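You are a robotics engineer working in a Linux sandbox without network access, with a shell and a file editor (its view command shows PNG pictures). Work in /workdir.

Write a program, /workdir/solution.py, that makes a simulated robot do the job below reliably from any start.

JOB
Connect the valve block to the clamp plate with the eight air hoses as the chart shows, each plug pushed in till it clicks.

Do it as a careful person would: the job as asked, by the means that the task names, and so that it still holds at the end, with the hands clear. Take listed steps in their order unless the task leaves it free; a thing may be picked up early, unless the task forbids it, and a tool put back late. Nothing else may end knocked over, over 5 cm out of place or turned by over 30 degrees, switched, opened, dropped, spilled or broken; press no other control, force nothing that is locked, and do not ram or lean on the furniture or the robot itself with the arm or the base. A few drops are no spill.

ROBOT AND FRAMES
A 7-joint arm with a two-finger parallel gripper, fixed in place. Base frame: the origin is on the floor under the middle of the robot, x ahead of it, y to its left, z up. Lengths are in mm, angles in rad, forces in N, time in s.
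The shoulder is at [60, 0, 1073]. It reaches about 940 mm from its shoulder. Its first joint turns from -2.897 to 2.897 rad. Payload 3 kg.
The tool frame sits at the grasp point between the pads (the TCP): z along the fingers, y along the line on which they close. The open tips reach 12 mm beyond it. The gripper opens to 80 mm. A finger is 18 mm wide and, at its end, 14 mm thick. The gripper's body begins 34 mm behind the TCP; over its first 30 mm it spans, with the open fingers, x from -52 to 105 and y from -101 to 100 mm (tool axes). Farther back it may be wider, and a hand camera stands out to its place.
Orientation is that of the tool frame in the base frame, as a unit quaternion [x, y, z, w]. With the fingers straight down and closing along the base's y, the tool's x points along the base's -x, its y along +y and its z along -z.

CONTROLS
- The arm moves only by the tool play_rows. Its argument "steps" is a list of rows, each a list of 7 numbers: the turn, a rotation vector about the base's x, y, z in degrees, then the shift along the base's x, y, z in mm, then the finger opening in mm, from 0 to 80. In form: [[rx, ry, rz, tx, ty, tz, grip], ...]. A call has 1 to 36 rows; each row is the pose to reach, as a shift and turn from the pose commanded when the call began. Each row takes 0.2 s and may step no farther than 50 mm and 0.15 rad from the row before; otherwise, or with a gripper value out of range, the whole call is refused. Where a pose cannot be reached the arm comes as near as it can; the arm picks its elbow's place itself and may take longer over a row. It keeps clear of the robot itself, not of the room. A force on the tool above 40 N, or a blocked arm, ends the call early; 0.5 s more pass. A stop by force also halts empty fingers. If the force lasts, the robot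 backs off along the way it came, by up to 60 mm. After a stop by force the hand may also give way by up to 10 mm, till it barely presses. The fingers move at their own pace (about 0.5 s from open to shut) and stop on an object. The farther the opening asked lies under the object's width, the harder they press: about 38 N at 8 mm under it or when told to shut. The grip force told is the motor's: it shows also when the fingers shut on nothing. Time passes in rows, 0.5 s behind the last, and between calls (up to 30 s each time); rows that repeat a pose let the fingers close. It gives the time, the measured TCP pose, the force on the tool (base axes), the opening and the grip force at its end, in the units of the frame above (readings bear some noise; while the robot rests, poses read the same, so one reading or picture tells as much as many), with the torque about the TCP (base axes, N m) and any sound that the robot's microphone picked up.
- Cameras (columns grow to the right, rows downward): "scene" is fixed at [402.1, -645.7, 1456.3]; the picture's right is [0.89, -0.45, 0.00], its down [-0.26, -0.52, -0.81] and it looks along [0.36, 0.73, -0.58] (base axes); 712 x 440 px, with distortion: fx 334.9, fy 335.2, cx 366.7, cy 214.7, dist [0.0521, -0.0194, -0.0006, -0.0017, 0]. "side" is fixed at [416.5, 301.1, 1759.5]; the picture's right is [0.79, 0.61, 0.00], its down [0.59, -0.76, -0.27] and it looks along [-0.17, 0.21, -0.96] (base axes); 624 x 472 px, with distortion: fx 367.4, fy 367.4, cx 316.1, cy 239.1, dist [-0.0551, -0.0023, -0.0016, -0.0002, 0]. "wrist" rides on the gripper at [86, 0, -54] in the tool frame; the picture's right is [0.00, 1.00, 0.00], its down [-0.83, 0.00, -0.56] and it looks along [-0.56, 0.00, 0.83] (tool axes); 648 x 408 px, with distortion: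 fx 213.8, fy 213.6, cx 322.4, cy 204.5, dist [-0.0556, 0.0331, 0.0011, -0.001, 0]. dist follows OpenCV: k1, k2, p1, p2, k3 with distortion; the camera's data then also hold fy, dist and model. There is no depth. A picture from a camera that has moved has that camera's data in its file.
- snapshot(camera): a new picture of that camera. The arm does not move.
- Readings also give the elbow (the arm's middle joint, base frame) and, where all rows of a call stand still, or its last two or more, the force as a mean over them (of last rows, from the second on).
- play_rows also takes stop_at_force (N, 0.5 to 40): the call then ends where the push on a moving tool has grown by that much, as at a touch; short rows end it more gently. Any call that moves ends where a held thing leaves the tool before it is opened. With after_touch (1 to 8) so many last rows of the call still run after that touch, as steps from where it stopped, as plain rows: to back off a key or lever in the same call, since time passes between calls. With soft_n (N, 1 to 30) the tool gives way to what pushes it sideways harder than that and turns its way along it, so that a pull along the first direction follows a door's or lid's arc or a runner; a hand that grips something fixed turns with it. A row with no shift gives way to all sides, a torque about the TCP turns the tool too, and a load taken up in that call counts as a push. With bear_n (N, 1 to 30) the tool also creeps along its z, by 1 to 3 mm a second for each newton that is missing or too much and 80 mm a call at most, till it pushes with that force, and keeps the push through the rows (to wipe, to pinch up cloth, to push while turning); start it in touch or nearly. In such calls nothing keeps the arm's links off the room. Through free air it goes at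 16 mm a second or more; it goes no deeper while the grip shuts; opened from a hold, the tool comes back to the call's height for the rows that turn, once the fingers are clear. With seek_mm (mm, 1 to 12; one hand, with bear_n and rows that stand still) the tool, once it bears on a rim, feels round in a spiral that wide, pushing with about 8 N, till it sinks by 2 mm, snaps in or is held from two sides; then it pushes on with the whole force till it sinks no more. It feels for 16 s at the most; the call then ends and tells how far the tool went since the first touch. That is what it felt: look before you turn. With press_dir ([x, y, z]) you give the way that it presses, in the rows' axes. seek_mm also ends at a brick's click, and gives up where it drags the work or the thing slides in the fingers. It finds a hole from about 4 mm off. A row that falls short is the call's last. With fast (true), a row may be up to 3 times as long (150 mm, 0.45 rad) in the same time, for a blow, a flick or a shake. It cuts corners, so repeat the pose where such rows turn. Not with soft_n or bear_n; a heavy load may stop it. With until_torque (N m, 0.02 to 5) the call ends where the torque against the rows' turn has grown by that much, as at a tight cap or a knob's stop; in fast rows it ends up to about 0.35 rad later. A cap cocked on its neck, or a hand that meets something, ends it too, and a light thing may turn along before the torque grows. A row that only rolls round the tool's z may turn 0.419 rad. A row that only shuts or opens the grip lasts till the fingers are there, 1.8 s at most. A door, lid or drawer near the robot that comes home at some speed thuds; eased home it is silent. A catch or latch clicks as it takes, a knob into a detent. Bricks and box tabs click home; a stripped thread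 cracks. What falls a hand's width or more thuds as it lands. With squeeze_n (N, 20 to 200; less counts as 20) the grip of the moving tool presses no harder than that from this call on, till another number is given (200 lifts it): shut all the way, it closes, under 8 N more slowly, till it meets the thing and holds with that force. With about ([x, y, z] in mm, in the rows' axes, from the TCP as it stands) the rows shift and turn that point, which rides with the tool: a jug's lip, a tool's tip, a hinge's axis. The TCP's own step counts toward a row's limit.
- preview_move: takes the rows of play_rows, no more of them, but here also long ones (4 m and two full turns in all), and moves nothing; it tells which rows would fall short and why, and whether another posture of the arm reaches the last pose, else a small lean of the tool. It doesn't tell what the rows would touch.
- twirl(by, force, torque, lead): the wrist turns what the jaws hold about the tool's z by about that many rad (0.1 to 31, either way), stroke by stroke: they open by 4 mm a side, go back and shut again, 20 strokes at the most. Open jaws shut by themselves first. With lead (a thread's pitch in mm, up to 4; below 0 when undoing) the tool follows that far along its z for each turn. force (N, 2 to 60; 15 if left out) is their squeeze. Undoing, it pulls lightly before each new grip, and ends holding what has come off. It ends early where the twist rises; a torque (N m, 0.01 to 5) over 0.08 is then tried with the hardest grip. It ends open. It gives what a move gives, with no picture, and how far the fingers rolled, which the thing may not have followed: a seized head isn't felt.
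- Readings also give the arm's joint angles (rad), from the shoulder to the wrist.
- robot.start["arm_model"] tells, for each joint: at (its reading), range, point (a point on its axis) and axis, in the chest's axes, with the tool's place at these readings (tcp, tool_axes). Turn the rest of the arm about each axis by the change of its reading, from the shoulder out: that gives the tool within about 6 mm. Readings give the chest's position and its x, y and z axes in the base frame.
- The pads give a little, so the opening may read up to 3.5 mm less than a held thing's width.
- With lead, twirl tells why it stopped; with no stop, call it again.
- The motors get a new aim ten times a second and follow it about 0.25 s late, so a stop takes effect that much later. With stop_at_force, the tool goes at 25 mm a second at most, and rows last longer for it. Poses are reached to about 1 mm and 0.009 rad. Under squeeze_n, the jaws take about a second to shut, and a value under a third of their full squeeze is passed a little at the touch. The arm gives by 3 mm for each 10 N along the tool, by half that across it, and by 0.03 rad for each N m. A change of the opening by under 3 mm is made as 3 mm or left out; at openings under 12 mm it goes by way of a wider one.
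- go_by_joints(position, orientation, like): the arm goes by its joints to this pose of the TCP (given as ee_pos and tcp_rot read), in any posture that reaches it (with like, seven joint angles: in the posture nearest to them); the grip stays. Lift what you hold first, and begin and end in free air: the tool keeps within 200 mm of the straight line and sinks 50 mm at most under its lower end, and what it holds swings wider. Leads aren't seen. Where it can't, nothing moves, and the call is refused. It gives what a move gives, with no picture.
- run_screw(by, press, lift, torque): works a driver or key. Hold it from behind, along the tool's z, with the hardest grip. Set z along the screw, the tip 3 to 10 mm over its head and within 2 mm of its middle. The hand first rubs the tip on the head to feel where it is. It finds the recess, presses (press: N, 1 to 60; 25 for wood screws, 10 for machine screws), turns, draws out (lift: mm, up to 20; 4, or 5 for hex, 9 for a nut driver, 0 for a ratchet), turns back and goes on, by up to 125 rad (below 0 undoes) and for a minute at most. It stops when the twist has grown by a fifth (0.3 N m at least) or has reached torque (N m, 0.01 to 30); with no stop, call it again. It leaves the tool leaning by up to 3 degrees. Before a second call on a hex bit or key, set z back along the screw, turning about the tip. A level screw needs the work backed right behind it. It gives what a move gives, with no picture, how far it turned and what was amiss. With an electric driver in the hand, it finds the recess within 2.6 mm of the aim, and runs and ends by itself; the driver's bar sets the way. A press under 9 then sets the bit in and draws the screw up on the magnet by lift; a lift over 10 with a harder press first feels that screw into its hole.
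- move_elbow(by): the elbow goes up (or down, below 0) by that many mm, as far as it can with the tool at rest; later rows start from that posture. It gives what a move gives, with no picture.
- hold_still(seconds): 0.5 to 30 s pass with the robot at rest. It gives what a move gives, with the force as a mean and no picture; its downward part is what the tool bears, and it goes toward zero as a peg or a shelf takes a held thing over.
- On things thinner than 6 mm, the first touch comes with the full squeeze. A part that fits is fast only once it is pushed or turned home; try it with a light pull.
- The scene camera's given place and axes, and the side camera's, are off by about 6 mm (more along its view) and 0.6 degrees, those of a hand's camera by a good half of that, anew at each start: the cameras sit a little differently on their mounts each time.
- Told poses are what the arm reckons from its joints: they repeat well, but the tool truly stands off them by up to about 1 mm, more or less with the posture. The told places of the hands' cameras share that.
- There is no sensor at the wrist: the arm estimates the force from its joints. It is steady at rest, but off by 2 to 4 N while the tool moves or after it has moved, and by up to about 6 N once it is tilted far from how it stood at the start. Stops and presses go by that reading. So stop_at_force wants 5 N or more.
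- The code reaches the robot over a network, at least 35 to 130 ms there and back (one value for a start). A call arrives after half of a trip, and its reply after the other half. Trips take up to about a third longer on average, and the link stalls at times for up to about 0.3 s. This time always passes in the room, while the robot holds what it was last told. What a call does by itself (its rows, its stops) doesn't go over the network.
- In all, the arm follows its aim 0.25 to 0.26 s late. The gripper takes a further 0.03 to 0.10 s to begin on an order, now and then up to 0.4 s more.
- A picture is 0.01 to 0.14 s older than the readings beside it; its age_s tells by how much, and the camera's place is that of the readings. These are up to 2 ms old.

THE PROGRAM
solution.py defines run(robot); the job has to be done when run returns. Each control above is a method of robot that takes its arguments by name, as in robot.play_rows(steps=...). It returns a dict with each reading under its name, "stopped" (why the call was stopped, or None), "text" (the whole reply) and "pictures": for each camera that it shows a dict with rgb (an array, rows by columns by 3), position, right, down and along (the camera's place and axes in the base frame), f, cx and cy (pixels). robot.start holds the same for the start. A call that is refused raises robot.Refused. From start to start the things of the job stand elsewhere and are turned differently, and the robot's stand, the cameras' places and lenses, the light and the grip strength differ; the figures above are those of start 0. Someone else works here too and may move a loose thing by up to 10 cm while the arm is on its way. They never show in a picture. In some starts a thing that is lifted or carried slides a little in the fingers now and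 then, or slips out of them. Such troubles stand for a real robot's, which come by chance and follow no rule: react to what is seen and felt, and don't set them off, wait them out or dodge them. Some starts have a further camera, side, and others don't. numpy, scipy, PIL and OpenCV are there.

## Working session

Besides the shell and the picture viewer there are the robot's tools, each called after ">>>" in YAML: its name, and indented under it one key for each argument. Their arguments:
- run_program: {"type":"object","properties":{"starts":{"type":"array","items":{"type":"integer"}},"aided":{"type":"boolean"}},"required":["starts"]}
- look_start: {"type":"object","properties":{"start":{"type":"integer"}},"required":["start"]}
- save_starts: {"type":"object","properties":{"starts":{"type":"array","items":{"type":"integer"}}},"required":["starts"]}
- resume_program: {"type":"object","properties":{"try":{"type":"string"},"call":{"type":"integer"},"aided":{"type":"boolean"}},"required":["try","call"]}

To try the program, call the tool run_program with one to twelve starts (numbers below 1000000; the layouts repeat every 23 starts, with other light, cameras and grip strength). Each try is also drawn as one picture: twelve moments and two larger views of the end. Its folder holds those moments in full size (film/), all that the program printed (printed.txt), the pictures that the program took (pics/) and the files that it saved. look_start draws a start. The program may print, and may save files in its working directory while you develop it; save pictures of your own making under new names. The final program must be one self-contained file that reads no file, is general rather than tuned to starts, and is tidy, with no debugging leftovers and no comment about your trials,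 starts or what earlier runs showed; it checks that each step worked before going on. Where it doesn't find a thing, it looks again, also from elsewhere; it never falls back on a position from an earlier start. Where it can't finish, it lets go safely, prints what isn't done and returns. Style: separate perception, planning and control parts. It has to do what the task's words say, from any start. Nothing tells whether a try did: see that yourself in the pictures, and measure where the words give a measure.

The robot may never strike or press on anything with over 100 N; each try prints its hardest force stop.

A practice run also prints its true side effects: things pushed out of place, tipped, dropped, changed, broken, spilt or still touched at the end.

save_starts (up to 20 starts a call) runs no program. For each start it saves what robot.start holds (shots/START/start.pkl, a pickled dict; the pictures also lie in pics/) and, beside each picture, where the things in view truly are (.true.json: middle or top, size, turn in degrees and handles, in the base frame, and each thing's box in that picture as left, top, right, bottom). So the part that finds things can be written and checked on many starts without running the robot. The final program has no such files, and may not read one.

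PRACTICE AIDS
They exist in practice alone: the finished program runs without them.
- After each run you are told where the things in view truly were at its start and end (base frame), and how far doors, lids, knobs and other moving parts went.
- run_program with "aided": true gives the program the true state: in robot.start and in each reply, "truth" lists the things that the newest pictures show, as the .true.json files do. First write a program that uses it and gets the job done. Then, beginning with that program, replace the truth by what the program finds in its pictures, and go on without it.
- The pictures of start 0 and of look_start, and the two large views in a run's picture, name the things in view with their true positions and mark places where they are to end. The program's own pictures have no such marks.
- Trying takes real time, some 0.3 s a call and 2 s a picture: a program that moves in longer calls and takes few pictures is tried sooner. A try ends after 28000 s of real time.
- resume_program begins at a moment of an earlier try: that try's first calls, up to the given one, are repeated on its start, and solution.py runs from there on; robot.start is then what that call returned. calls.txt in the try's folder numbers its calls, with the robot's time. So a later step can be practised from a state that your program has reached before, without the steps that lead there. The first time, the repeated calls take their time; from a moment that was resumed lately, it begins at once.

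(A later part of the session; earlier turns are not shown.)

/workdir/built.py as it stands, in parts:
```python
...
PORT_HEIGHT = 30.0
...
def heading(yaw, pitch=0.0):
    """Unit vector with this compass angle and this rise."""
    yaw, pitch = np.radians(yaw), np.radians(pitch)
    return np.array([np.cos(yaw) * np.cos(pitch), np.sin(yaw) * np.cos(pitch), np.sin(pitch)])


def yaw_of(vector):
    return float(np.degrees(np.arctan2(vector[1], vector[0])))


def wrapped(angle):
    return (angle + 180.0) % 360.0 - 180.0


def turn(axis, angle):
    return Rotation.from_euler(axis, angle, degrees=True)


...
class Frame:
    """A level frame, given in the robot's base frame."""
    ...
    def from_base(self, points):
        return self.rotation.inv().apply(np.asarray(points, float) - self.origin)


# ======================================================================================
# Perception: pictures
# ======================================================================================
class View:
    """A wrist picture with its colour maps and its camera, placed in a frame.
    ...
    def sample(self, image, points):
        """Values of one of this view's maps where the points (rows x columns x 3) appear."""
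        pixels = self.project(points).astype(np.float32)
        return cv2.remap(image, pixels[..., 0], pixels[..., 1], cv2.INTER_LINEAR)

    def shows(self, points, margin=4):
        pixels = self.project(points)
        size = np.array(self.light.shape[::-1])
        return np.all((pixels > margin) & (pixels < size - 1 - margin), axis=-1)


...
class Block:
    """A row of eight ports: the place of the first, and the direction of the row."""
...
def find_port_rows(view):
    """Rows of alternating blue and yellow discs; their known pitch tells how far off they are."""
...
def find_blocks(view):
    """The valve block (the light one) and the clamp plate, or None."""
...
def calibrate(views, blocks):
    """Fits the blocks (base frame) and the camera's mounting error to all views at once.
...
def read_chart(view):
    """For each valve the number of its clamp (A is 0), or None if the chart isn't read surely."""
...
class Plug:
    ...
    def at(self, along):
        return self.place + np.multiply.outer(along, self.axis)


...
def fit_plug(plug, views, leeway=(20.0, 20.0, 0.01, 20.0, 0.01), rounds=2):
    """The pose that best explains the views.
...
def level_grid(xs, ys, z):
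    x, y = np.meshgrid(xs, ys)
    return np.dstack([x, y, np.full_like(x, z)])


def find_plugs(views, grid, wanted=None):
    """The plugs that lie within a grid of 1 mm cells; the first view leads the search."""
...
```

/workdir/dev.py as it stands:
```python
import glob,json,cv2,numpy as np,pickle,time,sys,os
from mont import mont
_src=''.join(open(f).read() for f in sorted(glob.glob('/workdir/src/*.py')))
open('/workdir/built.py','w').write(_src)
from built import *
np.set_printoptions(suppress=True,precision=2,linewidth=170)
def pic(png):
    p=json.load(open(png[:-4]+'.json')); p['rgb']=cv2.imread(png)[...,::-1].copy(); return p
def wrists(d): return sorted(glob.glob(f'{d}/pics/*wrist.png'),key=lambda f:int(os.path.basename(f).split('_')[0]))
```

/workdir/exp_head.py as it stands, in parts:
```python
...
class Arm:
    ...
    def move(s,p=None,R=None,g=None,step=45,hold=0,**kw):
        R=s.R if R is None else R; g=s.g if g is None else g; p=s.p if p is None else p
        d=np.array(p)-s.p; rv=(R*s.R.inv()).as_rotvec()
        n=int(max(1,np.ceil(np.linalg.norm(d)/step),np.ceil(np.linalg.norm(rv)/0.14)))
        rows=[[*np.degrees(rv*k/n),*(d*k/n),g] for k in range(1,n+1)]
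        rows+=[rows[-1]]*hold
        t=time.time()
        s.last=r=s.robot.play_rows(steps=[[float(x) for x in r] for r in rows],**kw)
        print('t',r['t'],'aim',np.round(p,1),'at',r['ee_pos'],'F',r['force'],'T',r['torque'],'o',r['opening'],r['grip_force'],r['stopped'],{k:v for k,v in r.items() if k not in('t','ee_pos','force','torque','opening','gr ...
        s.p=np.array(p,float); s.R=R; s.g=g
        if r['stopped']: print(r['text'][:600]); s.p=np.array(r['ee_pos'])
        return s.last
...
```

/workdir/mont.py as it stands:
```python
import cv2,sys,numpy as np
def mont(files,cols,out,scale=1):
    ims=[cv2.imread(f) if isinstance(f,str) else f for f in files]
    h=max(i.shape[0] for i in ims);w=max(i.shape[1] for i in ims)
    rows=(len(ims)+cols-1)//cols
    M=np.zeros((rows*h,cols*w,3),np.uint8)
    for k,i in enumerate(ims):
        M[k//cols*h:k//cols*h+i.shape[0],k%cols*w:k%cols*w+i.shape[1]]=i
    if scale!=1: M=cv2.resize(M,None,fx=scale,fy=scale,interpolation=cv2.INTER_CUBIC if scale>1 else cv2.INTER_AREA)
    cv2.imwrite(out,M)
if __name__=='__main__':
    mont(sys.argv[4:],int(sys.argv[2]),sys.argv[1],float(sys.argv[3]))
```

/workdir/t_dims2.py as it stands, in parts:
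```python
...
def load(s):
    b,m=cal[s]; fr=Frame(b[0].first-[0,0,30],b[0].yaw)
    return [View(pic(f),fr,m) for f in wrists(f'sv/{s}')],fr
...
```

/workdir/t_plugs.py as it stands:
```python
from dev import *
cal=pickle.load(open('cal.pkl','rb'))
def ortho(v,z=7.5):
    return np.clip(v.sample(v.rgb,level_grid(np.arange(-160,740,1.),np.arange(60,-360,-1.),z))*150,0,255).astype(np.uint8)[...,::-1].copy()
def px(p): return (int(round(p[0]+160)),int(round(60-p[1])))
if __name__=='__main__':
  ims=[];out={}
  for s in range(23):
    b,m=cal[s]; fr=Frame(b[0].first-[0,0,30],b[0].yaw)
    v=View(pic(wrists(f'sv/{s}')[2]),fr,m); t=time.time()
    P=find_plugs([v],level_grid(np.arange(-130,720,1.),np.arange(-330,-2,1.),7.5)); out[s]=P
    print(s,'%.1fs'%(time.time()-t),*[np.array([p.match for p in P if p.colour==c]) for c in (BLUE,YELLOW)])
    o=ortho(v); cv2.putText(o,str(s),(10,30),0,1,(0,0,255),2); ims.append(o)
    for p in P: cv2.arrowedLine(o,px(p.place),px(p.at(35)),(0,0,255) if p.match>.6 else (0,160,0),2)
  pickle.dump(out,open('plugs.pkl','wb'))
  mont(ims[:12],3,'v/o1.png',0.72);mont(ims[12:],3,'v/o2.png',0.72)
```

```bash
cd /workdir; cat > src/45_hoses.py <<'E'


# ======================================================================================
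# Perception: which plugs share a hose
# ======================================================================================

TRACE_STEPS = 79
TRACE_STEP = HOSE_LENGTH / TRACE_STEPS
TRACE_SLACK = 5            # steps by which a hose may seem longer or shorter than it is


class Trace:
    """All likely courses of the hose that leaves a plug, found by a beam search in one view."""

    def __init__(self, plug, view):
        own = cv2.GaussianBlur(view.tint[plug.colour], (0, 0), 0.8)
        other = view.tint[YELLOW if plug.colour == BLUE else BLUE]
        lack = np.clip(1 - 1.1 * own, 0, 1) * (1 - 0.7 * ndimage.maximum_filter(other, 5))
        bends = np.radians([-14.0, -6.0, 0.0, 6.0, 14.0])
        tail = plug.at(TAIL_END)
        points, angles, costs = tail[None], np.radians([plug.yaw + 180.0]), np.zeros(1)
        self.layers = [(points, angles, costs, np.zeros(1, int))]
        for step in range(1, TRACE_STEPS + TRACE_SLACK + 1):
            parents = np.repeat(np.arange(len(costs)), len(bends))
            bend = np.tile(bends, len(costs))
            angles = angles[parents] + bend
            points = points[parents] + TRACE_STEP * np.c_[np.cos(angles), np.sin(angles), 0 * angles]
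            points[:, 2] = HOSE_RADIUS + (tail[2] - HOSE_RADIUS) * np.exp(-(step * TRACE_STEP / 80.0) ** 2)
            gaps = np.where(view.shows(points), view.sample(lack, points[None])[0], 0.6)
            costs = costs[parents] + gaps + (bend / np.radians(20.0)) ** 2
            order = np.argsort(costs)
            cells = np.round(np.c_[points[order, :2] / [2.5, 2.5], angles[order] / np.radians(7.0)]) @ [1e6, 1e3, 1]
            keep = order[np.sort(np.unique(cells, return_index=True)[1])[:1500]]
            points, angles, costs = points[keep], angles[keep], costs[keep]
            self.layers.append((points, angles, costs, parents[keep]))

    def course(self, step, index):
        points = []
        for layer in self.layers[step::-1]:
            points.append(layer[0][index])
            index = layer[3][index]
        return np.array(points[::-1])

    def toward(self, plug):
        """Cost and course of the best way to another plug."""
        options = []
        for step in range(TRACE_STEPS - TRACE_SLACK, TRACE_STEPS + TRACE_SLACK + 1):
            points, angles, costs, _ = self.layers[step]
            miss = np.linalg.norm(points[:, :2] - plug.at(TAIL_END)[:2], axis=1)
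            total = (costs + (miss / 5.0) ** 2 + (wrapped(np.degrees(angles) - plug.yaw) / 20.0) ** 2
                     + 0.25 * (step - TRACE_STEPS) ** 2)
            options.append((total.min(), step, total.argmin()))
        cost, step, index = min(options)
        return cost, self.course(step, index)

    def open_ended(self):
        """Cost and course of the first half of the hose, wherever it goes on to."""
        return 2 * self.layers[TRACE_STEPS // 2][2][0], self.course(TRACE_STEPS // 2, 0)


@dataclass
class Hose:
    """A hose that is not fully connected: its loose plugs that are in view, and the port
    that holds its other plug, if any. The course begins at the first loose plug."""
    colour: str
    plugs: list
    course: np.ndarray
    port: tuple = None
    doubt: float = 0.0

    def course_from(self, plug):
        return self.course if plug is self.plugs[0] else self.course[::-1]


def former_hose(plug, hoses):
    """The hose of an earlier survey that had a plug just where this one lies."""
    for hose in hoses:
        for old in hose.plugs:
            if (old.colour == plug.colour and np.linalg.norm((old.place - plug.place)[:2]) < 7
                    and abs(wrapped(old.yaw - plug.yaw)) < 15):
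                return hose
    return None


def pair_plugs(view, plugs, anchors, count, earlier):
    """Sorts plugs of one colour into count hoses.

    anchors maps each port that holds one end of a hose to the plug in it. A hose whose plugs
    are hidden is left out.
    """
    traces = [Trace(plug, view) for plug in plugs]
    owners = [former_hose(plug, earlier) for plug in plugs]
    surprise = [60.0 * max(0.0, 0.76 - plug.match) for plug in plugs]
    options = []
    for i, plug in enumerate(plugs):
        cost, course = traces[i].open_ended()
        options.append((cost + surprise[i] + 25.0, {i}, Hose(plug.colour, [plug], course)))
        for j in range(i):
            cost, course = traces[i].toward(plugs[j])
            cost = min(cost, traces[j].toward(plug)[0] + 5.0)
            torn = owners[i] is not None and owners[j] is not None and owners[i] is not owners[j]
            options.append((cost + surprise[i] + surprise[j] + 10.0 * torn, {i, j},
                            Hose(plug.colour, [plug, plugs[j]], course)))
    for port, seated in anchors.items():
        trace = Trace(seated, view)
        for i, plug in enumerate(plugs):
            cost, course = trace.toward(plug)
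            torn = owners[i] is not None and owners[i].port != port
            options.append((min(cost, 50.0) + surprise[i] + 10.0 * torn, {i, port},
                            Hose(plug.colour, [plug], course[::-1] if cost < 50 else traces[i].open_ended()[1], port)))
    missing = 70.0
    options = sorted((option for option in options if option[0] < missing), key=lambda option: option[0])

    def choices(start, used, loose):
        yield []
        for k in range(start, len(options)):
            _, ends, hose = options[k]
            if not ends & used and (hose.port or loose):
                for rest in choices(k + 1, used | ends, loose - (hose.port is None)):
                    yield [options[k]] + rest

    def total(choice):
        return sum(cost - missing for cost, _, _ in choice)

    ranked = sorted(choices(0, set(), count - len(anchors)), key=total)
    for _, ends, hose in ranked[0]:
        rival = next(choice for choice in ranked if all(ends != other for _, other, _ in choice))
        hose.doubt = float(np.exp((total(ranked[0]) - total(rival)) / 3.0))
    return [hose for _, _, hose in ranked[0]]
E
cat > t_pair.py <<'E'
from t_plugs import *
PL=pickle.load(open('plugs.pkl','rb')); ims=[]
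COL=[(0,0,255),(0,170,0),(255,0,255),(0,0,0)]
for s in range(23):
    b,m=cal[s]; fr=Frame(b[0].first-[0,0,30],b[0].yaw)
    v=View(pic(wrists(f'sv/{s}')[2]),fr,m); t=time.time()
    o=ortho(v,4); cv2.putText(o,str(s),(10,30),0,1,(0,0,255),2); ims.append(o); r=[]
    for c in (BLUE,YELLOW):
        P=[p for p in PL[s] if p.colour==c and p.match>.5]
        H=pair_plugs(v,P,{},4,[])
        r.append(np.array([-3*np.log(h.doubt) for h in H]).round())
        for h,k in zip(H,COL):
            cv2.polylines(o,[np.array([px(p) for p in h.course])],False,k,1,cv2.LINE_AA)
            for p in h.plugs: cv2.circle(o,px(p.place),5,k,-1)
    print(s,'%.1fs'%(time.time()-t),*r)
mont([ims[i] for i in (0,1,2,3,5,7,10,13,17,18,19,22)],3,'v/o1.png',0.72)
E
python3 t_pair.py
```

```text
0 2.5s [23. 23. 16. 16.] [22. 22. 21. 23.]
1 2.5s [16. 11. 11. 16.] [21. 22. 23. 24.]
2 2.7s [19. 18. 20. 21.] [20. 24. 23. 20.]
3 2.2s [23. 22. 24. 22.] [19. 19. 20. 22.]
4 2.4s [22. 23. 23. 24.] [20. 20. 23. 20.]
5 2.2s [12. 12. 21. 21.] [ 8. 21. 21.  8.]
6 2.4s [19. 21. 24. 24.] [21. 23. 23. 24.]
7 3.0s [24. 24. 24. 21.] [14. 18. 14. 14.]
8 2.5s [23. 21. 22. 23.] [21. 23. 22. 21.]
9 2.5s [22. 20. 24. 24.] [19. 19. 24. 23.]
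10 3.2s [21. 17. 18. 17.] [13. 13. 21. 23.]
11 4.1s [23. 23. 21. 21.] [21. 22. 23. 23.]
12 4.1s [19. 21. 14. 14.] [22. 23. 22. 21.]
13 3.0s [23. 21. 21. 20.] [21. 22. 21. 21.]
14 3.2s [23. 21. 23. 24.] [22. 23. 24. 23.]
15 3.3s [20. 23. 12. 12.] [22. 10. 10. 22.]
16 3.0s [21. 21. 20. 20.] [21. 19. 22. 22.]
17 3.6s [23. 19. 22. 21.] [24. 22. 21. 22.]
18 3.6s [21. 21. 21. 23.] [22. 22. 20. 22.]
19 3.1s [23. 20. 22. 19.] [23. 23. 22. 22.]
20 2.6s [19. 21. 21. 22.] [22. 20. 21. 21.]
21 2.7s [21. 20. 22. 21.] [22. 22. 22. 22.]
22 2.7s [21. 22. 24. 23.] [23. 24. 23. 22.]
```

View /workdir/v/o1.png

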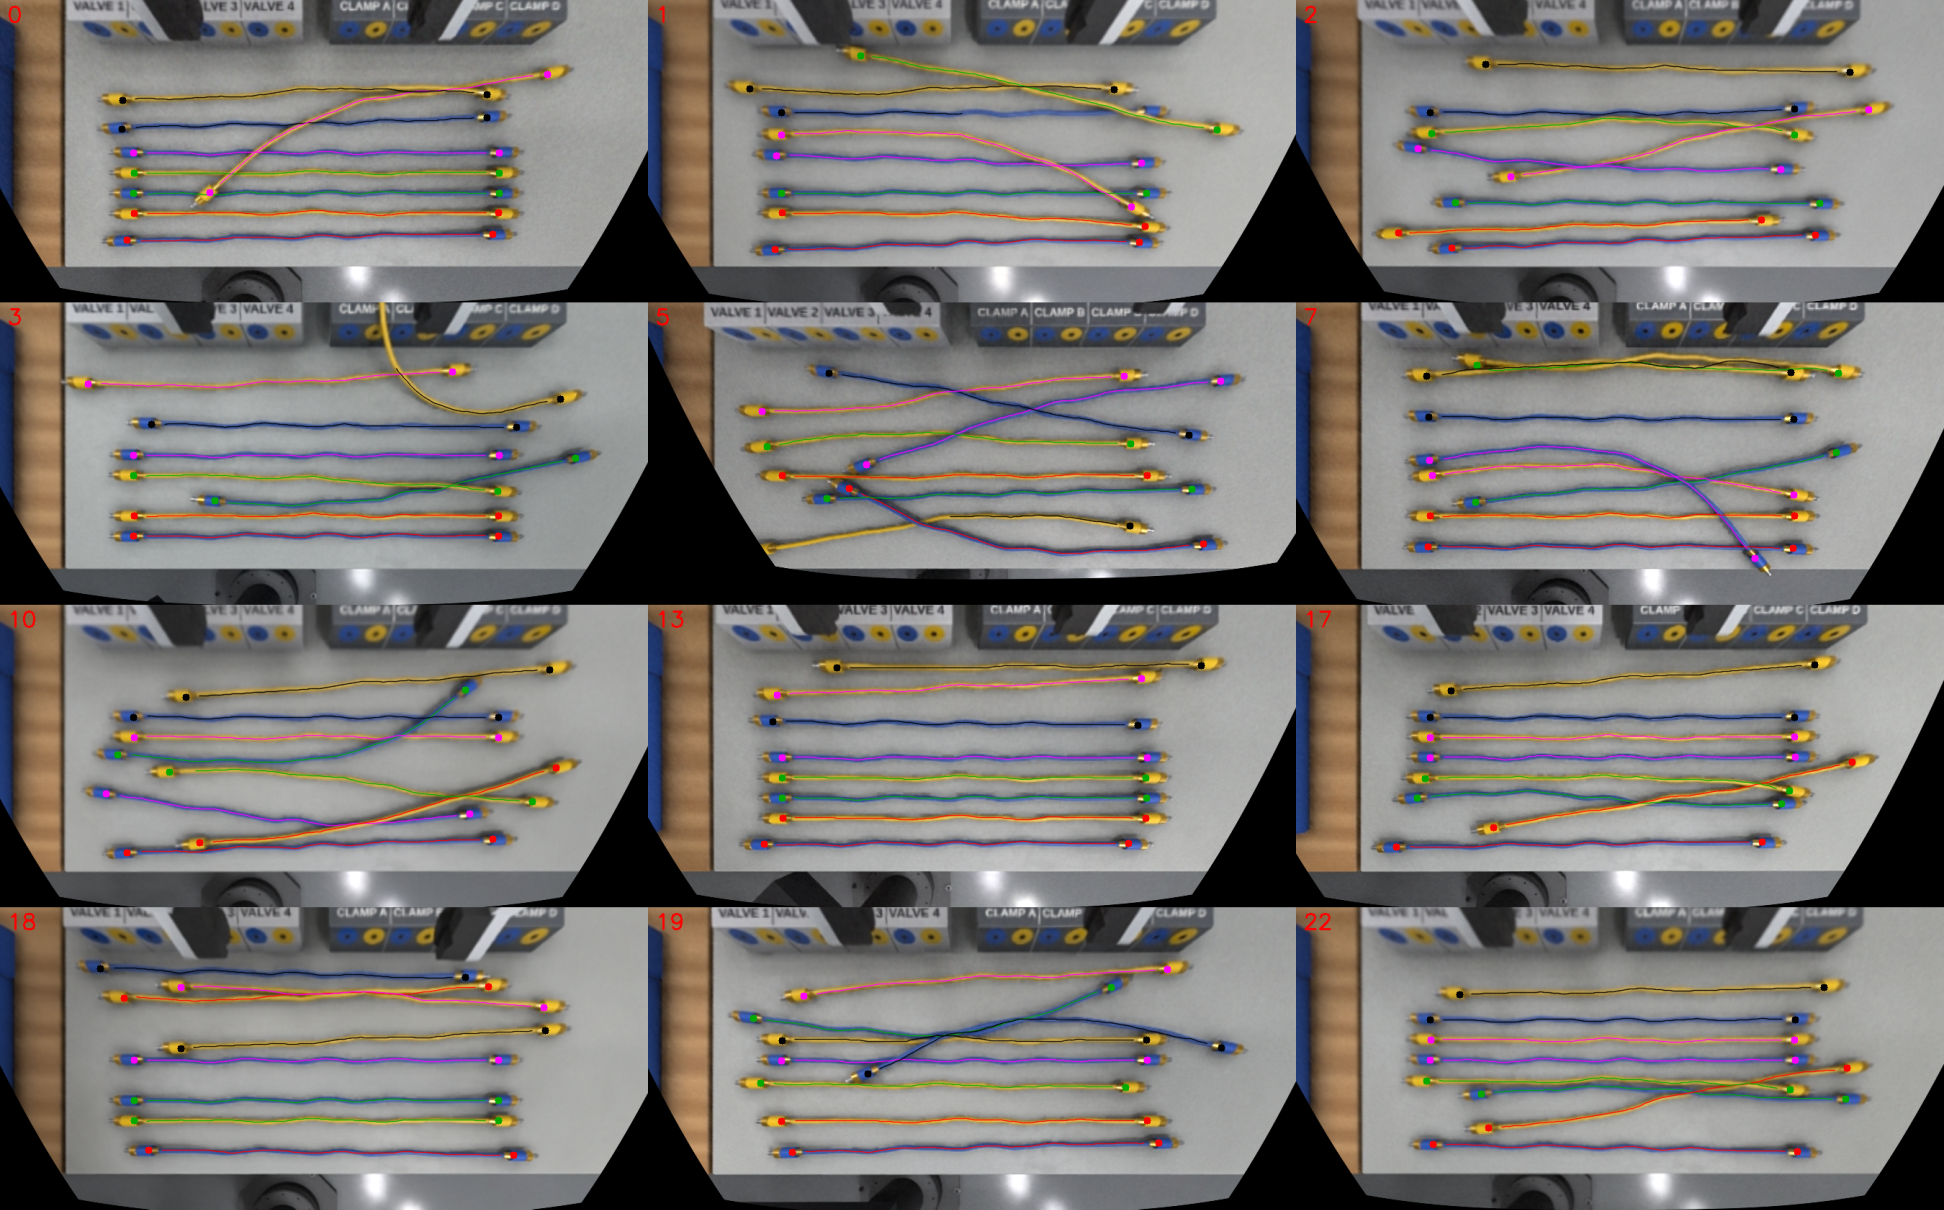

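```bash
cd /workdir; cat > src/50_hand.py <<'E'


# ======================================================================================
# Planning: where the hand can go
# ======================================================================================

TIP_REACH = 12.0           # the finger tips reach this far beyond the TCP
FINGER_HALF_WIDTH = 9.0
FINGER_THICKNESS = 14.0
CAMERA_IN_TOOL = np.array([86.0, 0.0, -54.0])


@dataclass
class Pose:
    """A pose of the tool. With no pitch and roll the fingers point straight down and close
    across the direction yaw, with the camera behind them. Pitch leans the hand backward,
    roll leans it to the right."""
    place: np.ndarray
    yaw: float
    pitch: float = 0.0
    roll: float = 0.0

    def __post_init__(self):
        self.place = np.array(self.place, float)

    @property
    def rotation(self):
        return Rotation.from_euler("ZYXY", [0, 0, 0, 0][:3]) if False else (
            turn("z", self.yaw) * turn("x", self.roll) * turn("y", 180.0 - self.pitch))

    def shifted(self, offset):
        return replace(self, place=self.place + offset)

    def at_height(self, z):
        return replace(self, place=np.r_[self.place[:2], z])

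    def between(self, other, share):
        return Pose(*(a + (b - a) * share for a, b in zip(vars(self).values(), vars(other).values())))


def camera_pose(place, yaw, pitch):
    """The pose of the tool that puts its camera at a place."""
    pose = Pose(place, yaw, pitch)
    return pose.shifted(-pose.rotation.apply(CAMERA_IN_TOOL))
E
python3 - <<'E'
s=open('/workdir/src/50_hand.py').read()
s=s.replace('''        return Rotation.from_euler("ZYXY", [0, 0, 0, 0][:3]) if False else (
            turn("z", self.yaw) * turn("x", self.roll) * turn("y", 180.0 - self.pitch))''','''        return turn("z", self.yaw) * turn("x", self.roll) * turn("y", 180.0 - self.pitch)''')
open('/workdir/src/50_hand.py','w').write(s)
E
cat > src/60_arm.py <<'E'


# ======================================================================================
# Control: the arm
# ======================================================================================

class Arm:
    """Moves the tool through poses given in a frame, and takes wrist pictures."""

    def __init__(self, robot):
        self.robot = robot
        self.reply = robot.start
        self.frame = Frame()
        self.mount = np.zeros(6)
        self.opening = 80.0
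        self.sounds = []
        self.shoulder_in_base = np.array(robot.start["chest position"]) + [60.0, 0.0, 0.0]

    @property
    def shoulder(self):
        return self.frame.from_base(self.shoulder_in_base)

    @property
    def pose(self):
        """The measured pose."""
        place = self.frame.from_base(self.reply["ee_pos"])
        rotation = self.frame.rotation.inv() * Rotation.from_quat(self.reply["tcp_rot"]) * turn("y", 180.0)
        yaw, roll, pitch = rotation.as_euler("ZXY", degrees=True)
        return self.unwound(Pose(place, yaw, -pitch, roll))

    def unwound(self, pose):
        """The same pose, its yaw counted the way that the last joint can turn."""
        middle = yaw_of(pose.place - self.shoulder) + 45.0
        return replace(pose, yaw=middle + wrapped(pose.yaw - middle))

    def rows_through(self, poses, speed):
        """Poses one row apart, from the present one through the given ones."""
        rows, last = [], self.pose
        for pose in map(self.unwound, poses):
            swing = np.linalg.norm([pose.yaw - last.yaw, pose.pitch - last.pitch, pose.roll - last.roll])
            count = int(np.ceil(max(np.linalg.norm(pose.place - last.place) / (0.2 * speed), swing / 7.0, 0.1)))
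            rows += [last.between(pose, (k + 1) / count) for k in range(count)]
            last = pose
        return rows

    def steps(self, rows):
        now = self.pose
        to_base = self.frame.rotation
        return [[*to_base.apply((row.rotation * now.rotation.inv()).as_rotvec(degrees=True)).tolist(),
                 *to_base.apply(row.place - now.place).tolist(), float(self.opening)] for row in rows]

    def play(self, steps, **options):
        self.reply = self.robot.play_rows(steps=steps, **options)
        self.sounds.append(str(self.reply.get("heard") or ""))
        return not self.reply["stopped"]

    def move(self, *poses, speed=220.0, opening=None, **options):
        """Goes through the poses; tells whether it got there without being stopped."""
        if opening is not None:
            self.opening = opening
        rows = self.rows_through(poses, speed)
        for part in np.array_split(np.arange(len(rows)), (len(rows) + 23) // 24):
            if not self.play(self.steps([rows[k] for k in part]), **options):
                return False
        return True

    def grip(self, opening):
        """Opens or shuts the fingers in place; gives the width that they end at."""
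        self.opening = opening
        self.play([[0.0] * 6 + [float(opening)]] * 2)
        return self.reply["opening"]

    def look(self, *poses, **options):
        if poses:
            self.move(*poses, **options)
        return View(self.robot.snapshot(camera="wrist")["pictures"]["wrist"], self.frame, self.mount)
E
cat > src/70_setup.py <<'E'


# ======================================================================================
# The job: finding the bench
# ======================================================================================

class GiveUp(Exception):
    """The job can't be carried on."""


def bench_frame(valves):
    return Frame(valves.first - [0.0, 0.0, PORT_HEIGHT], valves.yaw)


def sight_blocks(arm):
    """Looks round till both blocks are in one picture; gives them in the base frame."""
    ahead = yaw_of(arm.pose.place - arm.shoulder)
    for radius, height in ((400.0, 80.0), (480.0, 150.0)):
        for swing in (0.0, 35.0, -35.0, 70.0, -70.0):
            way = [Pose(arm.shoulder + heading(yaw) * radius + [0, 0, height], yaw, -10.0)
                   for yaw in np.linspace(yaw_of(arm.pose.place - arm.shoulder), ahead + swing, 5)[1:]]
            rows = find_port_rows(arm.look(*way))
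            if not rows:
                continue
            middle = np.mean([row.port(3.5) for row in rows], axis=0)
            for along in (0.0, 150.0, -150.0):
                place = middle + heading(rows[0].yaw) * along - rows[0].inward * 90.0 + [0, 0, 170.0]
                blocks = find_blocks(arm.look(Pose(place, rows[0].yaw + 90.0)))
                if blocks:
                    return blocks
            arm.move(way[-1])
    raise GiveUp("the valve block and the clamp plate weren't found")


def measure_blocks(arm, blocks):
    """Measures the blocks and the camera's mount, and sets the arm's frame to the bench."""
    views = []
    for lift in (0.0, 25.0, 50.0):
        arm.frame = bench_frame(blocks[0])
        for place, yaw, pitch in (((280, -140, 240), 90, -15), ((400, -80, 140), 125, 15), ((440, -70, 120), 90, 12),
                                  ((120, -60, 120), 90, 5), ((160, -80, 140), 55, 10), ((280, -72, 160), 90, 0)):
            views.append(arm.look(Pose(place, yaw, pitch).shifted([0, -lift, lift])))
        fitted, mount, sightings = calibrate(views, blocks)
        if sightings >= 12:
            arm.frame, arm.mount = bench_frame(fitted[0]), mount
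            return [Block(arm.frame.from_base(block.first), wrapped(block.yaw - arm.frame.yaw)) for block in fitted]
    raise GiveUp("the ports couldn't be measured")


def look_at_chart(arm):
    for place, pitch in (((280, -50, 280), 55), ((280, -20, 260), 60), ((220, -60, 300), 50), ((340, -60, 300), 50)):
        chart = read_chart(arm.look(Pose(place, 90.0, pitch)))
        if chart:
            return chart
    raise GiveUp("the chart couldn't be read")
E
cat > mk.py <<'E'
import glob,sys
src=''.join(open(f).read() for f in sorted(glob.glob('/workdir/src/*.py')))
for f in sys.argv[1:]: src+='\n\n'+open(f).read()
open('/workdir/solution.py','w').write(src); compile(src,'s','exec'); print(len(src.splitlines()),'lines')
E
cat > exp_common.py <<'E'
import time,pickle
np.set_printoptions(suppress=True,precision=1,linewidth=170)
LOG=open('log.txt','w')
def say(*a): print(*a,file=LOG,flush=True)
def fp(p): return f'{p.colour} {p.place} yaw {p.yaw:.1f} pitch {p.pitch:.1f} m {p.match:.2f}'
def st(arm,tag):
    r=arm.reply; p=arm.pose
    say(f"{r['t']:.1f}",tag,p.place,np.array([p.yaw,p.pitch,p.roll]),'F',arm.frame.rotation.inv().apply(r['force']),'o',r['opening'],r['grip_force'],r['stopped'],{k:v for k,v in r.items() if k not in('t','ee_pos','force','torque','opening','grip_force','stopped','text','tcp_rot','joint angles','elbow','chest position','chest axes','truth','pictures',"joints allow a turn about the tool's z of",'mean force')})
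GRID=level_grid(np.arange(-130,720,1.),np.arange(-330,-2,1.),7.5)
def setup(robot):
    arm=Arm(robot); blocks=measure_blocks(arm,sight_blocks(arm)); say('frame',arm.frame,arm.mount,blocks,arm.shoulder)
    pickle.dump((arm.frame,arm.mount,blocks),open('cal.pkl','wb')) if 0 else pickle.dump((arm.frame.origin,arm.frame.yaw,arm.mount),open('cal.pkl','wb'))
    return arm,blocks
def overview(arm):
    v=arm.look(camera_pose((280,-190,310),90,-18),opening=80); return v,[p for p in find_plugs([v],GRID) if p.match>.65]
def closeup(arm,p,side=55):
    a=heading(p.yaw); n=heading(p.yaw+90)
    if n[1]>0: n=-n
    V=[arm.look(camera_pose(p.place+n*side-a*20+[0,0,165],p.yaw,-15),opening=30),arm.look(camera_pose(p.place-a*20+[0,0,165],p.yaw,-15))]
    q=fit_plug(p,V,(20,20,10,20,15)); say('  seen',fp(q)); return q,V
E
cat > e1.py <<'E'
def run(robot):
    arm,blocks=setup(robot)
    say('chart',look_at_chart(arm))
    v,P=overview(arm)
    # fingertip probing on a free spot
    spot=np.array([280,-65,0.])
    arm.move(Pose(spot+[0,0,60],90),opening=0); st(arm,'shut')
    for pitch,roll in [(0,0),(10,0),(18,0),(-10,0),(0,8),(0,16)]:
        arm.move(Pose(spot+[0,0,22],90,pitch,roll))
        arm.move(Pose(spot+[0,0,8],90,pitch,roll),speed=5,stop_at_force=5); st(arm,f'touch {pitch} {roll}')
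        arm.move(Pose(spot+[0,0,25],90,pitch,roll))
    arm.move(Pose(spot+[0,0,120],90))
    for side in (0,1):
      Q=sorted([p for p in P if (p.place[0]>280)==side],key=lambda p:-p.place[1])
      p,nb=Q[1],Q[2]
      for d in ((1.5,0.5,-0.5),(1.0,0.0,-1.0))[side]:
        p,V=closeup(arm,p); nb=fit_plug(nb,V,(20,20,10,20,15)); say('  nb  ',fp(nb))
        n=heading(p.yaw+90); n=n if n[1]>0 else -n
        gap=(p.place-nb.place)@n-15
        g=Pose(p.place+n*(13-7.5-d),p.yaw).at_height(13.5)
        v=arm.look(g.at_height(45),opening=26); q=fit_plug(p,[v]); say('  hover',fp(q))
        arm.move(g.at_height(29)); ok=arm.move(g,speed=20,stop_at_force=8); st(arm,f'gap {gap:.1f} d {d}')
        arm.look()
        arm.move(g.at_height(60))
      p,V=closeup(arm,p); nb=fit_plug(nb,V,(20,20,10,20,15)); say('  nb  ',fp(nb))
      arm.move(arm.pose.at_height(150))
E
python3 mk.py exp_common.py e1.py; python3 -c "
from dev import *
def tool(yaw,pitch=0,roll=0): return turn('z',yaw)*turn('y',-pitch)*turn('x',roll)*Rotation.from_quat([0,1,0,0])
print(tool(30,10,0).as_quat(),Pose([0,0,0],30,10,0).rotation.as_quat(), Pose([0,0,0],90,0,10).rotation.apply([0,0,-1]))"
```

```text
852 lines
[-0.26  0.96  0.02  0.08] [-0.26  0.96  0.02  0.08] [ 0.17 -0.    0.98]
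```

>>> run_program:
  starts: [16,21,29,43]
  aided: true

```text
start 16: the program ran to its end; ended at 117 s after 111 calls; force stops 0; side effects: none; picture: runs/013_start16/film.png
truly, at the start (base frame, mm): blue air hose middle [284.0, 366.0, 744.0]; blue hose plug middle [24.0, 355.0, 747.0], turned -88.0 degrees; blue hose plug middle [544.0, 376.0, 747.0], turned -89.0 degrees; yellow air hose middle [280.0, 406.0, 744.0]; yellow hose plug middle [20.0, 406.0, 747.0], turned -92.0 degrees; yellow hose plug middle [540.0, 406.0, 747.0], turned -91.0 degrees; blue air hose middle [280.0, 434.0, 744.0]; blue hose plug middle [20.0, 434.0, 747.0], turned -90.0 degrees; blue hose plug middle [540.0, 434.0, 747.0], turned -91.0 degrees; yellow air hose middle [280.0, 462.0, 744.0]; yellow hose plug middle [20.0, 462.0, 747.0], turned -92.0 degrees; yellow hose plug middle [540.0, 462.0, 747.0], turned -91.0 degrees; blue air hose middle [280.0, 490.0, 744.0]; blue hose plug middle [20.0, 490.0, 747.0], turned -90.0 degrees; blue hose plug middle [540.0, 490.0, 747.0], turned -91.0 degrees; yellow air hose middle [280.0, 518.0, 744.0]
truly, at the end (base frame, mm): blue air hose middle [284.0, 366.0, 744.0]; blue hose plug middle [24.0, 355.0, 747.0], turned -88.0 degrees; blue hose plug middle [544.0, 376.0, 747.0], turned -89.0 degrees; yellow air hose middle [280.0, 406.0, 744.0]; yellow hose plug middle [20.0, 406.0, 747.0], turned -92.0 degrees; yellow hose plug middle [540.0, 406.0, 747.0], turned -91.0 degrees; blue air hose middle [280.0, 434.0, 744.0]; blue hose plug middle [20.0, 434.0, 747.0], turned -90.0 degrees; blue hose plug middle [540.0, 434.0, 747.0], turned -91.0 degrees; yellow air hose middle [280.0, 462.0, 744.0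]; yellow hose plug middle [20.0, 462.0, 747.0], turned -92.0 degrees; yellow hose plug middle [540.0, 462.0, 747.0], turned -91.0 degrees; blue air hose middle [280.0, 490.0, 744.0]; blue hose plug middle [20.0, 490.0, 747.0], turned -90.0 degrees; blue hose plug middle [540.0, 490.0, 747.0], turned -91.0 degrees; yellow air hose middle [279.0, 518.0, 744.0]

start 21: the program ran to its end; ended at 118 s after 111 calls; force stops 0; side effects: none; picture: runs/013_start21/film.png
truly, at the start (base frame, mm): blue air hose middle [278.0, 415.0, 744.0]; blue hose plug middle [18.0, 414.0, 747.0], turned -90.0 degrees; blue hose plug middle [538.0, 417.0, 747.0], turned -91.0 degrees; yellow air hose middle [285.0, 454.0, 744.0]; yellow hose plug middle [25.0, 453.0, 747.0], turned -93.0 degrees; yellow hose plug middle [545.0, 455.0, 747.0], turned -92.0 degrees; blue air hose middle [280.0, 484.0, 744.0]; blue hose plug middle [20.0, 484.0, 747.0], turned -90.0 degrees; blue hose plug middle [540.0, 484.0, 747.0], turned -91.0 degrees; yellow air hose middle [280.0, 512.0, 744.0]; yellow hose plug middle [20.0, 512.0, 747.0], turned -92.0 degrees; yellow hose plug middle [540.0, 512.0, 747.0], turned -91.0 degrees; blue air hose middle [280.0, 540.0, 744.0]; blue hose plug middle [20.0, 540.0, 747.0], turned -90.0 degrees; blue hose plug middle [540.0, 540.0, 747.0], turned -91.0 degrees; yellow air hose middle [280.0, 568.0, 744.0]
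truly, at the end (base frame, mm): blue air hose middle [278.0, 415.0, 744.0]; blue hose plug middle [18.0, 414.0, 747.0], turned -90.0 degrees; blue hose plug middle [538.0, 417.0, 747.0], turned -91.0 degrees; yellow air hose middle [285.0, 454.0, 744.0]; yellow hose plug middle [25.0, 453.0, 747.0], turned -93.0 degrees; yellow hose plug middle [545.0, 455.0, 747.0], turned -92.0 degrees; blue air hose middle [280.0, 484.0, 744.0]; blue hose plug middle [20.0, 484.0, 747.0], turned -90.0 degrees; blue hose plug middle [540.0, 484.0, 747.0], turned -91.0 degrees; yellow air hose middle [280.0, 512.0, 744.0]; yellow hose plug middle [20.0, 512.0, 747.0], turned -92.0 degrees; yellow hose plug middle [540.0, 512.0, 747.0], turned -91.0 degrees; blue air hose middle [280.0, 540.0, 744.0]; blue hose plug middle [20.0, 540.0, 747.0], turned -90.0 degrees; blue hose plug middle [540.0, 540.0, 747.0], turned -91.0 degrees; yellow air hose middle [280.0, 568.0, 744.0]

start 29: the program ran to its end; ended at 128 s after 111 calls; force stops 0; side effects: none; picture: runs/013_start29/film.png
truly, at the start (base frame, mm): blue air hose middle [353.0, 364.0, 744.0]; blue hose plug middle [94.0, 371.0, 747.0], turned -92.0 degrees; blue hose plug middle [613.0, 358.0, 747.0], turned -93.0 degrees; yellow air hose middle [380.0, 406.0, 744.0]; yellow hose plug middle [120.0, 406.0, 747.0], turned -92.0 degrees; yellow hose plug middle [640.0, 406.0, 747.0], turned -91.0 degrees; blue air hose middle [380.0, 434.0, 744.0]; blue hose plug middle [120.0, 434.0, 747.0], turned -90.0 degrees; blue hose plug middle [640.0, 434.0, 747.0], turned -91.0 degrees; yellow air hose middle [380.0, 462.0, 744.0]; yellow hose plug middle [120.0, 462.0, 747.0], turned -92.0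 degrees; yellow hose plug middle [640.0, 462.0, 747.0], turned -91.0 degrees; blue air hose middle [380.0, 490.0, 744.0]; blue hose plug middle [120.0, 490.0, 747.0], turned -90.0 degrees; blue hose plug middle [640.0, 490.0, 747.0], turned -91.0 degrees; yellow air hose middle [380.0, 518.0, 744.0]
truly, at the end (base frame, mm): blue air hose middle [353.0, 364.0, 744.0]; blue hose plug middle [94.0, 371.0, 747.0], turned -92.0 degrees; blue hose plug middle [613.0, 358.0, 747.0], turned -93.0 degrees; yellow air hose middle [380.0, 406.0, 744.0]; yellow hose plug middle [120.0, 406.0, 747.0], turned -92.0 degrees; yellow hose plug middle [640.0, 406.0, 747.0], turned -91.0 degrees; blue air hose middle [380.0, 434.0, 744.0]; blue hose plug middle [120.0, 434.0, 747.0], turned -90.0 degrees; blue hose plug middle [640.0, 434.0, 747.0], turned -91.0 degrees; yellow air hose middle [380.0, 462.0, 744.0]; yellow hose plug middle [120.0, 462.0, 747.0], turned -92.0 degrees; yellow hose plug middle [640.0, 462.0, 747.0], turned -91.0 degrees; blue air hose middle [380.0, 490.0, 744.0]; blue hose plug middle [120.0, 490.0, 747.0], turned -90.0 degrees; blue hose plug middle [640.0, 490.0, 747.0], turned -91.0 degrees; yellow air hose middle [380.0, 518.0, 744.0]

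start 43: the program ran to its end; ended at 123 s after 111 calls; force stops 0; side effects: none; picture: runs/013_start43/film.png
truly, at the start (base frame, mm): blue air hose middle [280.0, 378.0, 744.0]; blue hose plug middle [20.0, 378.0, 747.0], turned -90.0 degrees; blue hose plug middle [540.0, 378.0, 747.0], turned -91.0 degrees; yellow air hose middle [348.0, 402.0, 744.0]; yellow hose plug middle [88.0, 399.0, 747.0], turned -92.0 degrees; yellow hose plug middle [608.0, 405.0, 747.0], turned -91.0 degrees; blue air hose middle [268.0, 430.0, 744.0]; blue hose plug middle [8.0, 433.0, 747.0], turned -91.0 degrees; blue hose plug middle [528.0, 428.0, 747.0], turned -92.0 degrees; yellow air hose middle [280.0, 462.0, 744.0]; yellow hose plug middle [20.0, 462.0, 747.0], turned -92.0 degrees; yellow hose plug middle [540.0, 462.0, 747.0], turned -91.0 degrees; blue air hose middle [280.0, 490.0, 744.0]; blue hose plug middle [20.0, 490.0, 747.0], turned -90.0 degrees; blue hose plug middle [540.0, 490.0, 747.0], turned -91.0 degrees; yellow air hose middle [280.0, 518.0, 744.0]
truly, at the end (base frame, mm): blue air hose middle [280.0, 378.0, 744.0]; blue hose plug middle [20.0, 378.0, 747.0], turned -90.0 degrees; blue hose plug middle [540.0, 378.0, 747.0], turned -91.0 degrees; yellow air hose middle [348.0, 402.0, 744.0]; yellow hose plug middle [88.0, 399.0, 747.0], turned -92.0 degrees; yellow hose plug middle [608.0, 405.0, 747.0], turned -91.0 degrees; blue air hose middle [268.0, 430.0, 744.0]; blue hose plug middle [8.0, 433.0, 747.0], turned -91.0 degrees; blue hose plug middle [528.0, 428.0, 747.0], turned -92.0 degrees; yellow air hose middle [280.0, 462.0, 744.0]; yellow hose plug middle [20.0, 462.0, 747.0], turned -92.0 degrees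; yellow hose plug middle [540.0, 462.0, 747.0], turned -91.0 degrees; blue air hose middle [280.0, 490.0, 744.0]; blue hose plug middle [20.0, 490.0, 747.0], turned -90.0 degrees; blue hose plug middle [540.0, 490.0, 747.0], turned -91.0 degrees; yellow air hose middle [280.0, 518.0, 744.0]
```

```bash
cd /workdir; cut -c1-190 runs/013_start16/log.txt; for s in 21 29 43; do echo == $s; grep -E "chart|shut|gap|touch" runs/013_start$s/log.txt | cut -c1-130; done
```

```text
frame Frame(origin=array([  1.6, 642.5, 741.3]), yaw=np.float64(-0.03872501732618659)) [ 0.8  1.7  0.3  0.  -0.  -0. ] [Block(first=array([ 0.,  0., 30.]), yaw=np.float64(0.0)), Block(first=
chart [1, 0, 3, 2]
29.1 shut [279.6 -65.2  59.8] [90.   0.2  0.1] F [-1.7  0.4  0.9] o 0.0 24.2 None {}
32.3 touch 0 0 [279.8 -64.4  16.7] [90.  -0.1  0.2] F [-1.2  2.7  2.7] o 0.0 24.4 stopped in row 9: the force on the tool changed by as much as was asked; the commanded pose now lies on the 
37.1 touch 10 0 [280.3 -64.7  15.3] [90.1  9.9  0.3] F [-0.3  0.5  4. ] o 0.0 24.5 stopped in row 12: the force on the tool changed by as much as was asked; the commanded pose now lies on th
41.7 touch 18 0 [280.1 -64.6  14.8] [89.9 18.  -0.1] F [-0.4 -0.2  4.1] o 0.0 24.1 stopped in row 11: the force on the tool changed by as much as was asked; the commanded pose now lies on th
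46.1 touch -10 0 [280.5 -64.8  17.6] [90.3 -9.8  0.3] F [-0.9  1.   2.2] o 0.0 24.1 stopped in row 9: the force on the tool changed by as much as was asked; the commanded pose now lies on th
50.5 touch 0 8 [280.7 -64.3  17.7] [89.8  0.3  7.9] F [-1.4  0.5  1.5] o 0.0 24.5 stopped in row 9: the force on the tool changed by as much as was asked; the commanded pose now lies on the 
53.7 touch 0 16 [280.6 -64.3  19.5] [90.1  0.  15.9] F [-1.9  0.5  3.3] o 0.0 23.9 stopped in row 4: the force on the tool changed by as much as was asked; the commanded pose now lies on the
  seen blue [ 25.7 -96.6   6.1] yaw 179.5 pitch -4.9 m 0.95
  nb   yellow [  25.8 -124.7    6.2] yaw 180.1 pitch -4.3 m 0.90
  hover blue [ 24.7 -96.8   6.1] yaw 179.8 pitch -4.9 m 0.91
64.7 gap 13.1 d 1.5 [ 25.9 -92.3  23.3] [179.7   0.2  -0.1] F [ 0.1 -0.5  0.6] o 26.0 0.1 stopped in row 4: the force on the tool changed by as much as was asked; the commanded pose now lies
  seen blue [ 25.7 -96.3   4.7] yaw 179.1 pitch -5.3 m 0.95
  nb   yellow [  25.7 -128.8    4.9] yaw 184.3 pitch -4.5 m 0.89
  hover blue [ 22.4 -96.8   4.7] yaw 180.1 pitch -5.3 m 0.89
73.1 gap 17.5 d 0.5 [ 25.8 -91.4  13.3] [179.1   0.1  -0.2] F [-0.5 -0.   2. ] o 26.0 0.0 None {}
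  seen blue [ 25.6 -96.1   6.6] yaw 178.9 pitch -4.8 m 0.95
  nb   yellow [  25.7 -128.8    6.9] yaw 184.5 pitch -4.3 m 0.87
  hover blue [ 25.4 -96.1   6.6] yaw 179.3 pitch -4.8 m 0.92
80.3 gap 17.7 d -0.5 [ 26.4 -90.   14.3] [178.9   0.   -0.1] F [-1.2  0.2  0.9] o 26.0 0.1 None {}
  seen blue [ 25.6 -95.4   5.5] yaw 178.2 pitch -5.8 m 0.95
  nb   yellow [  25.6 -128.9    5.7] yaw 184.3 pitch -5.2 m 0.88
  seen blue [533.1 -95.    7.3] yaw 0.7 pitch -6.3 m 0.94
  nb   yellow [ 532.8 -120.2    7.8] yaw 0.2 pitch -2.3 m 0.84
  hover blue [533.5 -95.2   7.3] yaw -0.5 pitch -6.3 m 0.89
96.9 gap 10.2 d 1.0 [532.8 -89.7  24.2] [ 1.2  0.5 -0. ] F [1.2 1.5 2.3] o 26.0 0.0 stopped in row 4: the force on the tool changed by as much as was asked; the commanded pose now lies on th
  seen blue [533.5 -94.8   5.2] yaw 0.9 pitch -7.2 m 0.94
  nb   yellow [ 533.1 -120.5    6.1] yaw 0.4 pitch -0.6 m 0.85
  hover blue [535.7 -95.3   5.2] yaw -0.9 pitch -7.2 m 0.85
104.2 gap 10.6 d 0.0 [533.3 -88.6  23. ] [ 1.1 -0.1  0.2] F [0.3 1.3 1.1] o 26.0 0.2 stopped in row 4: the force on the tool changed by as much as was asked; the commanded pose now lies on t
  seen blue [533.1 -94.3   6.7] yaw 0.9 pitch -5.9 m 0.95
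  nb   yellow [ 532.8 -121.3    6.7] yaw -0.2 pitch -1.6 m 0.87
  hover blue [534.1 -94.4   6.7] yaw -0.3 pitch -5.9 m 0.90
111.1 gap 12.0 d -1.0 [532.3 -87.5  13.6] [ 1.   0.3 -0. ] F [-0.   1.3  1.4] o 26.0 0.1 None {}
  seen blue [532.8 -91.2   5.7] yaw 2.4 pitch -7.3 m 0.94
  nb   yellow [ 532.7 -121.3    5.7] yaw -0.5 pitch -3.6 m 0.86
== 21
chart [1, 0, 3, 2]
26.5 shut [280.1 -64.8  59.4] [90.  -0.2 -0.1] F [0.  0.9 0. ] o 0.0 24.9 None {}
31.1 touch 0 0 [279.6 -64.   10.5] [90.  -0.2  0. ] F [-0.9  0.7  1.1] o 0.0 24.0 stopped in row 15: the force on the tool changed
36.5 touch 10 0 [280.3 -65.   11.8] [89.7  9.8  0.1] F [-0.8 -0.1  0.9] o 0.0 23.4 stopped in row 15: the force on the tool change
41.8 touch 18 0 [280.1 -64.7  12.5] [90.2 18.1  0.3] F [-2.1  1.  -0.7] o 0.0 23.8 stopped in row 14: the force on the tool change
47.8 touch -10 0 [280.2 -64.8  11.8] [ 90.  -10.1   0. ] F [-1.  -0.2  1.5] o 0.0 24.3 stopped in row 16: the force on the tool ch
52.9 touch 0 8 [280.1 -64.9  12.2] [89.9 -0.   7.8] F [-1.4  1.1  0. ] o 0.0 23.7 stopped in row 14: the force on the tool changed
58.0 touch 0 16 [279.5 -64.7  13.6] [89.8 -0.  16.3] F [-1.3  0.6  0.2] o 0.0 24.3 stopped in row 13: the force on the tool change
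68.0 gap 13.0 d 1.5 [ 24.8 -90.9  13.6] [179.6  -0.3   0.2] F [-0.6 -0.5  0.9] o 25.8 0.1 None {}
75.4 gap 15.4 d 0.5 [ 24.9 -89.7  13.3] [178.8   0.2   0.2] F [-0.5  0.4  0.4] o 25.8 0.0 None {}
82.3 gap 16.0 d -0.5 [ 24.7 -88.5  21.8] [178.5  -0.1  -0. ] F [-0.8  1.5  0.2] o 25.8 0.1 stopped in row 4: the force on the tool
98.5 gap 13.4 d 1.0 [532.3 -91.8  14. ] [ 0.9 -0.1 -0.1] F [-0.8  0.2  0.5] o 25.8 0.0 None {}
106.0 gap 18.1 d 0.0 [534.2 -89.8  12.6] [-1.2  0.   0. ] F [-1.4 -0.5  0.8] o 25.8 0.1 None {}
113.8 gap 19.6 d -1.0 [532.2 -86.9  21.3] [ 3.5  0.1 -0. ] F [-0.3  0.7  0.3] o 25.8 0.0 stopped in row 4: the force on the tool c
== 29
chart [1, 0, 3, 2]
29.2 shut [280.1 -64.8  60.6] [90.1 -0.2  0.1] F [ 0.7 -0.1 -0.6] o 0.0 22.5 None {}
33.7 touch 0 0 [280.  -65.3  11.1] [90.1 -0.2  0.1] F [ 0.1  0.1 -0.1] o 0.0 22.0 stopped in row 14: the force on the tool changed
39.0 touch 10 0 [280.3 -65.   12.4] [89.8  9.9  0. ] F [-0.9 -1.2 -2.5] o 0.0 22.0 stopped in row 14: the force on the tool change
44.2 touch 18 0 [279.8 -65.1  13.1] [90.2 18.  -0.1] F [-2.   0.2 -1. ] o 0.0 22.0 stopped in row 12: the force on the tool change
49.8 touch -10 0 [280.1 -64.9  12.1] [ 90.  -10.1   0. ] F [-0.5 -1.   2.7] o 0.0 21.8 stopped in row 13: the force on the tool ch
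55.3 touch 0 8 [280.  -65.2  12.8] [89.9  0.2  8.1] F [-0.4 -0.3  0.6] o 0.0 21.8 stopped in row 13: the force on the tool changed
60.2 touch 0 16 [280.5 -65.2  14.2] [90.3 -0.  16. ] F [-0.4 -1.   1. ] o 0.0 22.0 stopped in row 11: the force on the tool change
71.6 gap 13.3 d 1.5 [ 25.5 -91.7  23.4] [180.1  -0.1   0. ] F [-0.1 -0.  -0.8] o 26.0 0.2 stopped in row 4: the force on the tool 
79.4 gap 16.7 d 0.5 [ 25.4 -91.1  13. ] [179.3  -0.1   0.2] F [-1.5  0.7 -0.1] o 26.0 0.0 None {}
87.3 gap 16.7 d -0.5 [ 25.  -90.8  13.5] [179.4  -0.2   0.3] F [-0.3  0.9 -1.5] o 26.0 0.0 None {}
106.9 gap 14.3 d 1.0 [534.  -91.2  13.4] [ 1.6 -0.1  0. ] F [-0.1 -1.2 -0.7] o 26.0 0.0 None {}
114.4 gap 16.3 d 0.0 [534.7 -90.5  12.9] [ 0.  -0.  -0.3] F [-0.6  0.4 -1.2] o 26.0 0.1 None {}
122.7 gap 16.4 d -1.0 [535.  -90.2  14.4] [-0.2 -0.1 -0. ] F [-0.5 -0.4 -0.4] o 26.0 0.1 None {}
== 43
chart [1, 0, 3, 2]
28.8 shut [279.4 -64.9  59.5] [90.2 -0.2  0.1] F [ 0.  -2.   1.2] o 0.0 26.1 None {}
33.0 touch 0 0 [279.9 -65.7  11.1] [90.  -0.1  0.1] F [-2.3 -1.7  1.2] o 0.0 26.6 stopped in row 14: the force on the tool changed
37.9 touch 10 0 [279.8 -64.8  12.5] [90.1 10.1 -0. ] F [-1.5 -1.9  1.4] o 0.0 26.1 stopped in row 12: the force on the tool change
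42.7 touch 18 0 [279.6 -65.   13.4] [90.1 17.7 -0.2] F [ 0.1 -1.1  0.6] o 0.0 25.8 stopped in row 12: the force on the tool change
48.4 touch -10 0 [280.1 -64.6  12.4] [ 89.7 -10.1   0.1] F [-0.2 -1.3 -1.3] o 0.0 26.1 stopped in row 13: the force on the tool ch
53.3 touch 0 8 [280.1 -64.7  12.8] [89.9  0.1  8. ] F [-0.9 -1.9  1.6] o 0.0 26.3 stopped in row 12: the force on the tool changed
57.9 touch 0 16 [279.9 -64.8  14.2] [89.9 -0.  15.8] F [-2.6 -1.3  2. ] o 0.0 26.1 stopped in row 11: the force on the tool change
68.4 gap 16.3 d 1.5 [ 89.4 -86.6  13.6] [181.5   0.2   0.2] F [-1.1  0.4  0.9] o 25.9 0.1 None {}
75.9 gap 17.0 d 0.5 [ 88.9 -86.6  13.3] [180.6   0.1  -0. ] F [-0.1 -0.7  0.3] o 25.9 0.0 None {}
83.3 gap 16.8 d -0.5 [ 88.6 -84.7  12.6] [180.7  -0.2   0.1] F [ 0.1 -2.   1.7] o 25.9 0.0 None {}
101.2 gap 26.9 d 1.0 [596.5 -72.5  13.4] [ 4.4  0.1 -0.2] F [-1.1 -2.7  0.6] o 25.9 0.1 None {}
109.2 gap 30.3 d 0.0 [597.3 -70.4  12.7] [ 2.8 -0.  -0.5] F [-1.2 -1.3  0.4] o 25.9 0.1 None {}
116.4 gap 30.8 d -1.0 [597.2 -69.3  13.3] [ 3.3  0.1 -0.2] F [0.1 0.6 0.6] o 25.9 0.0 None {}
```

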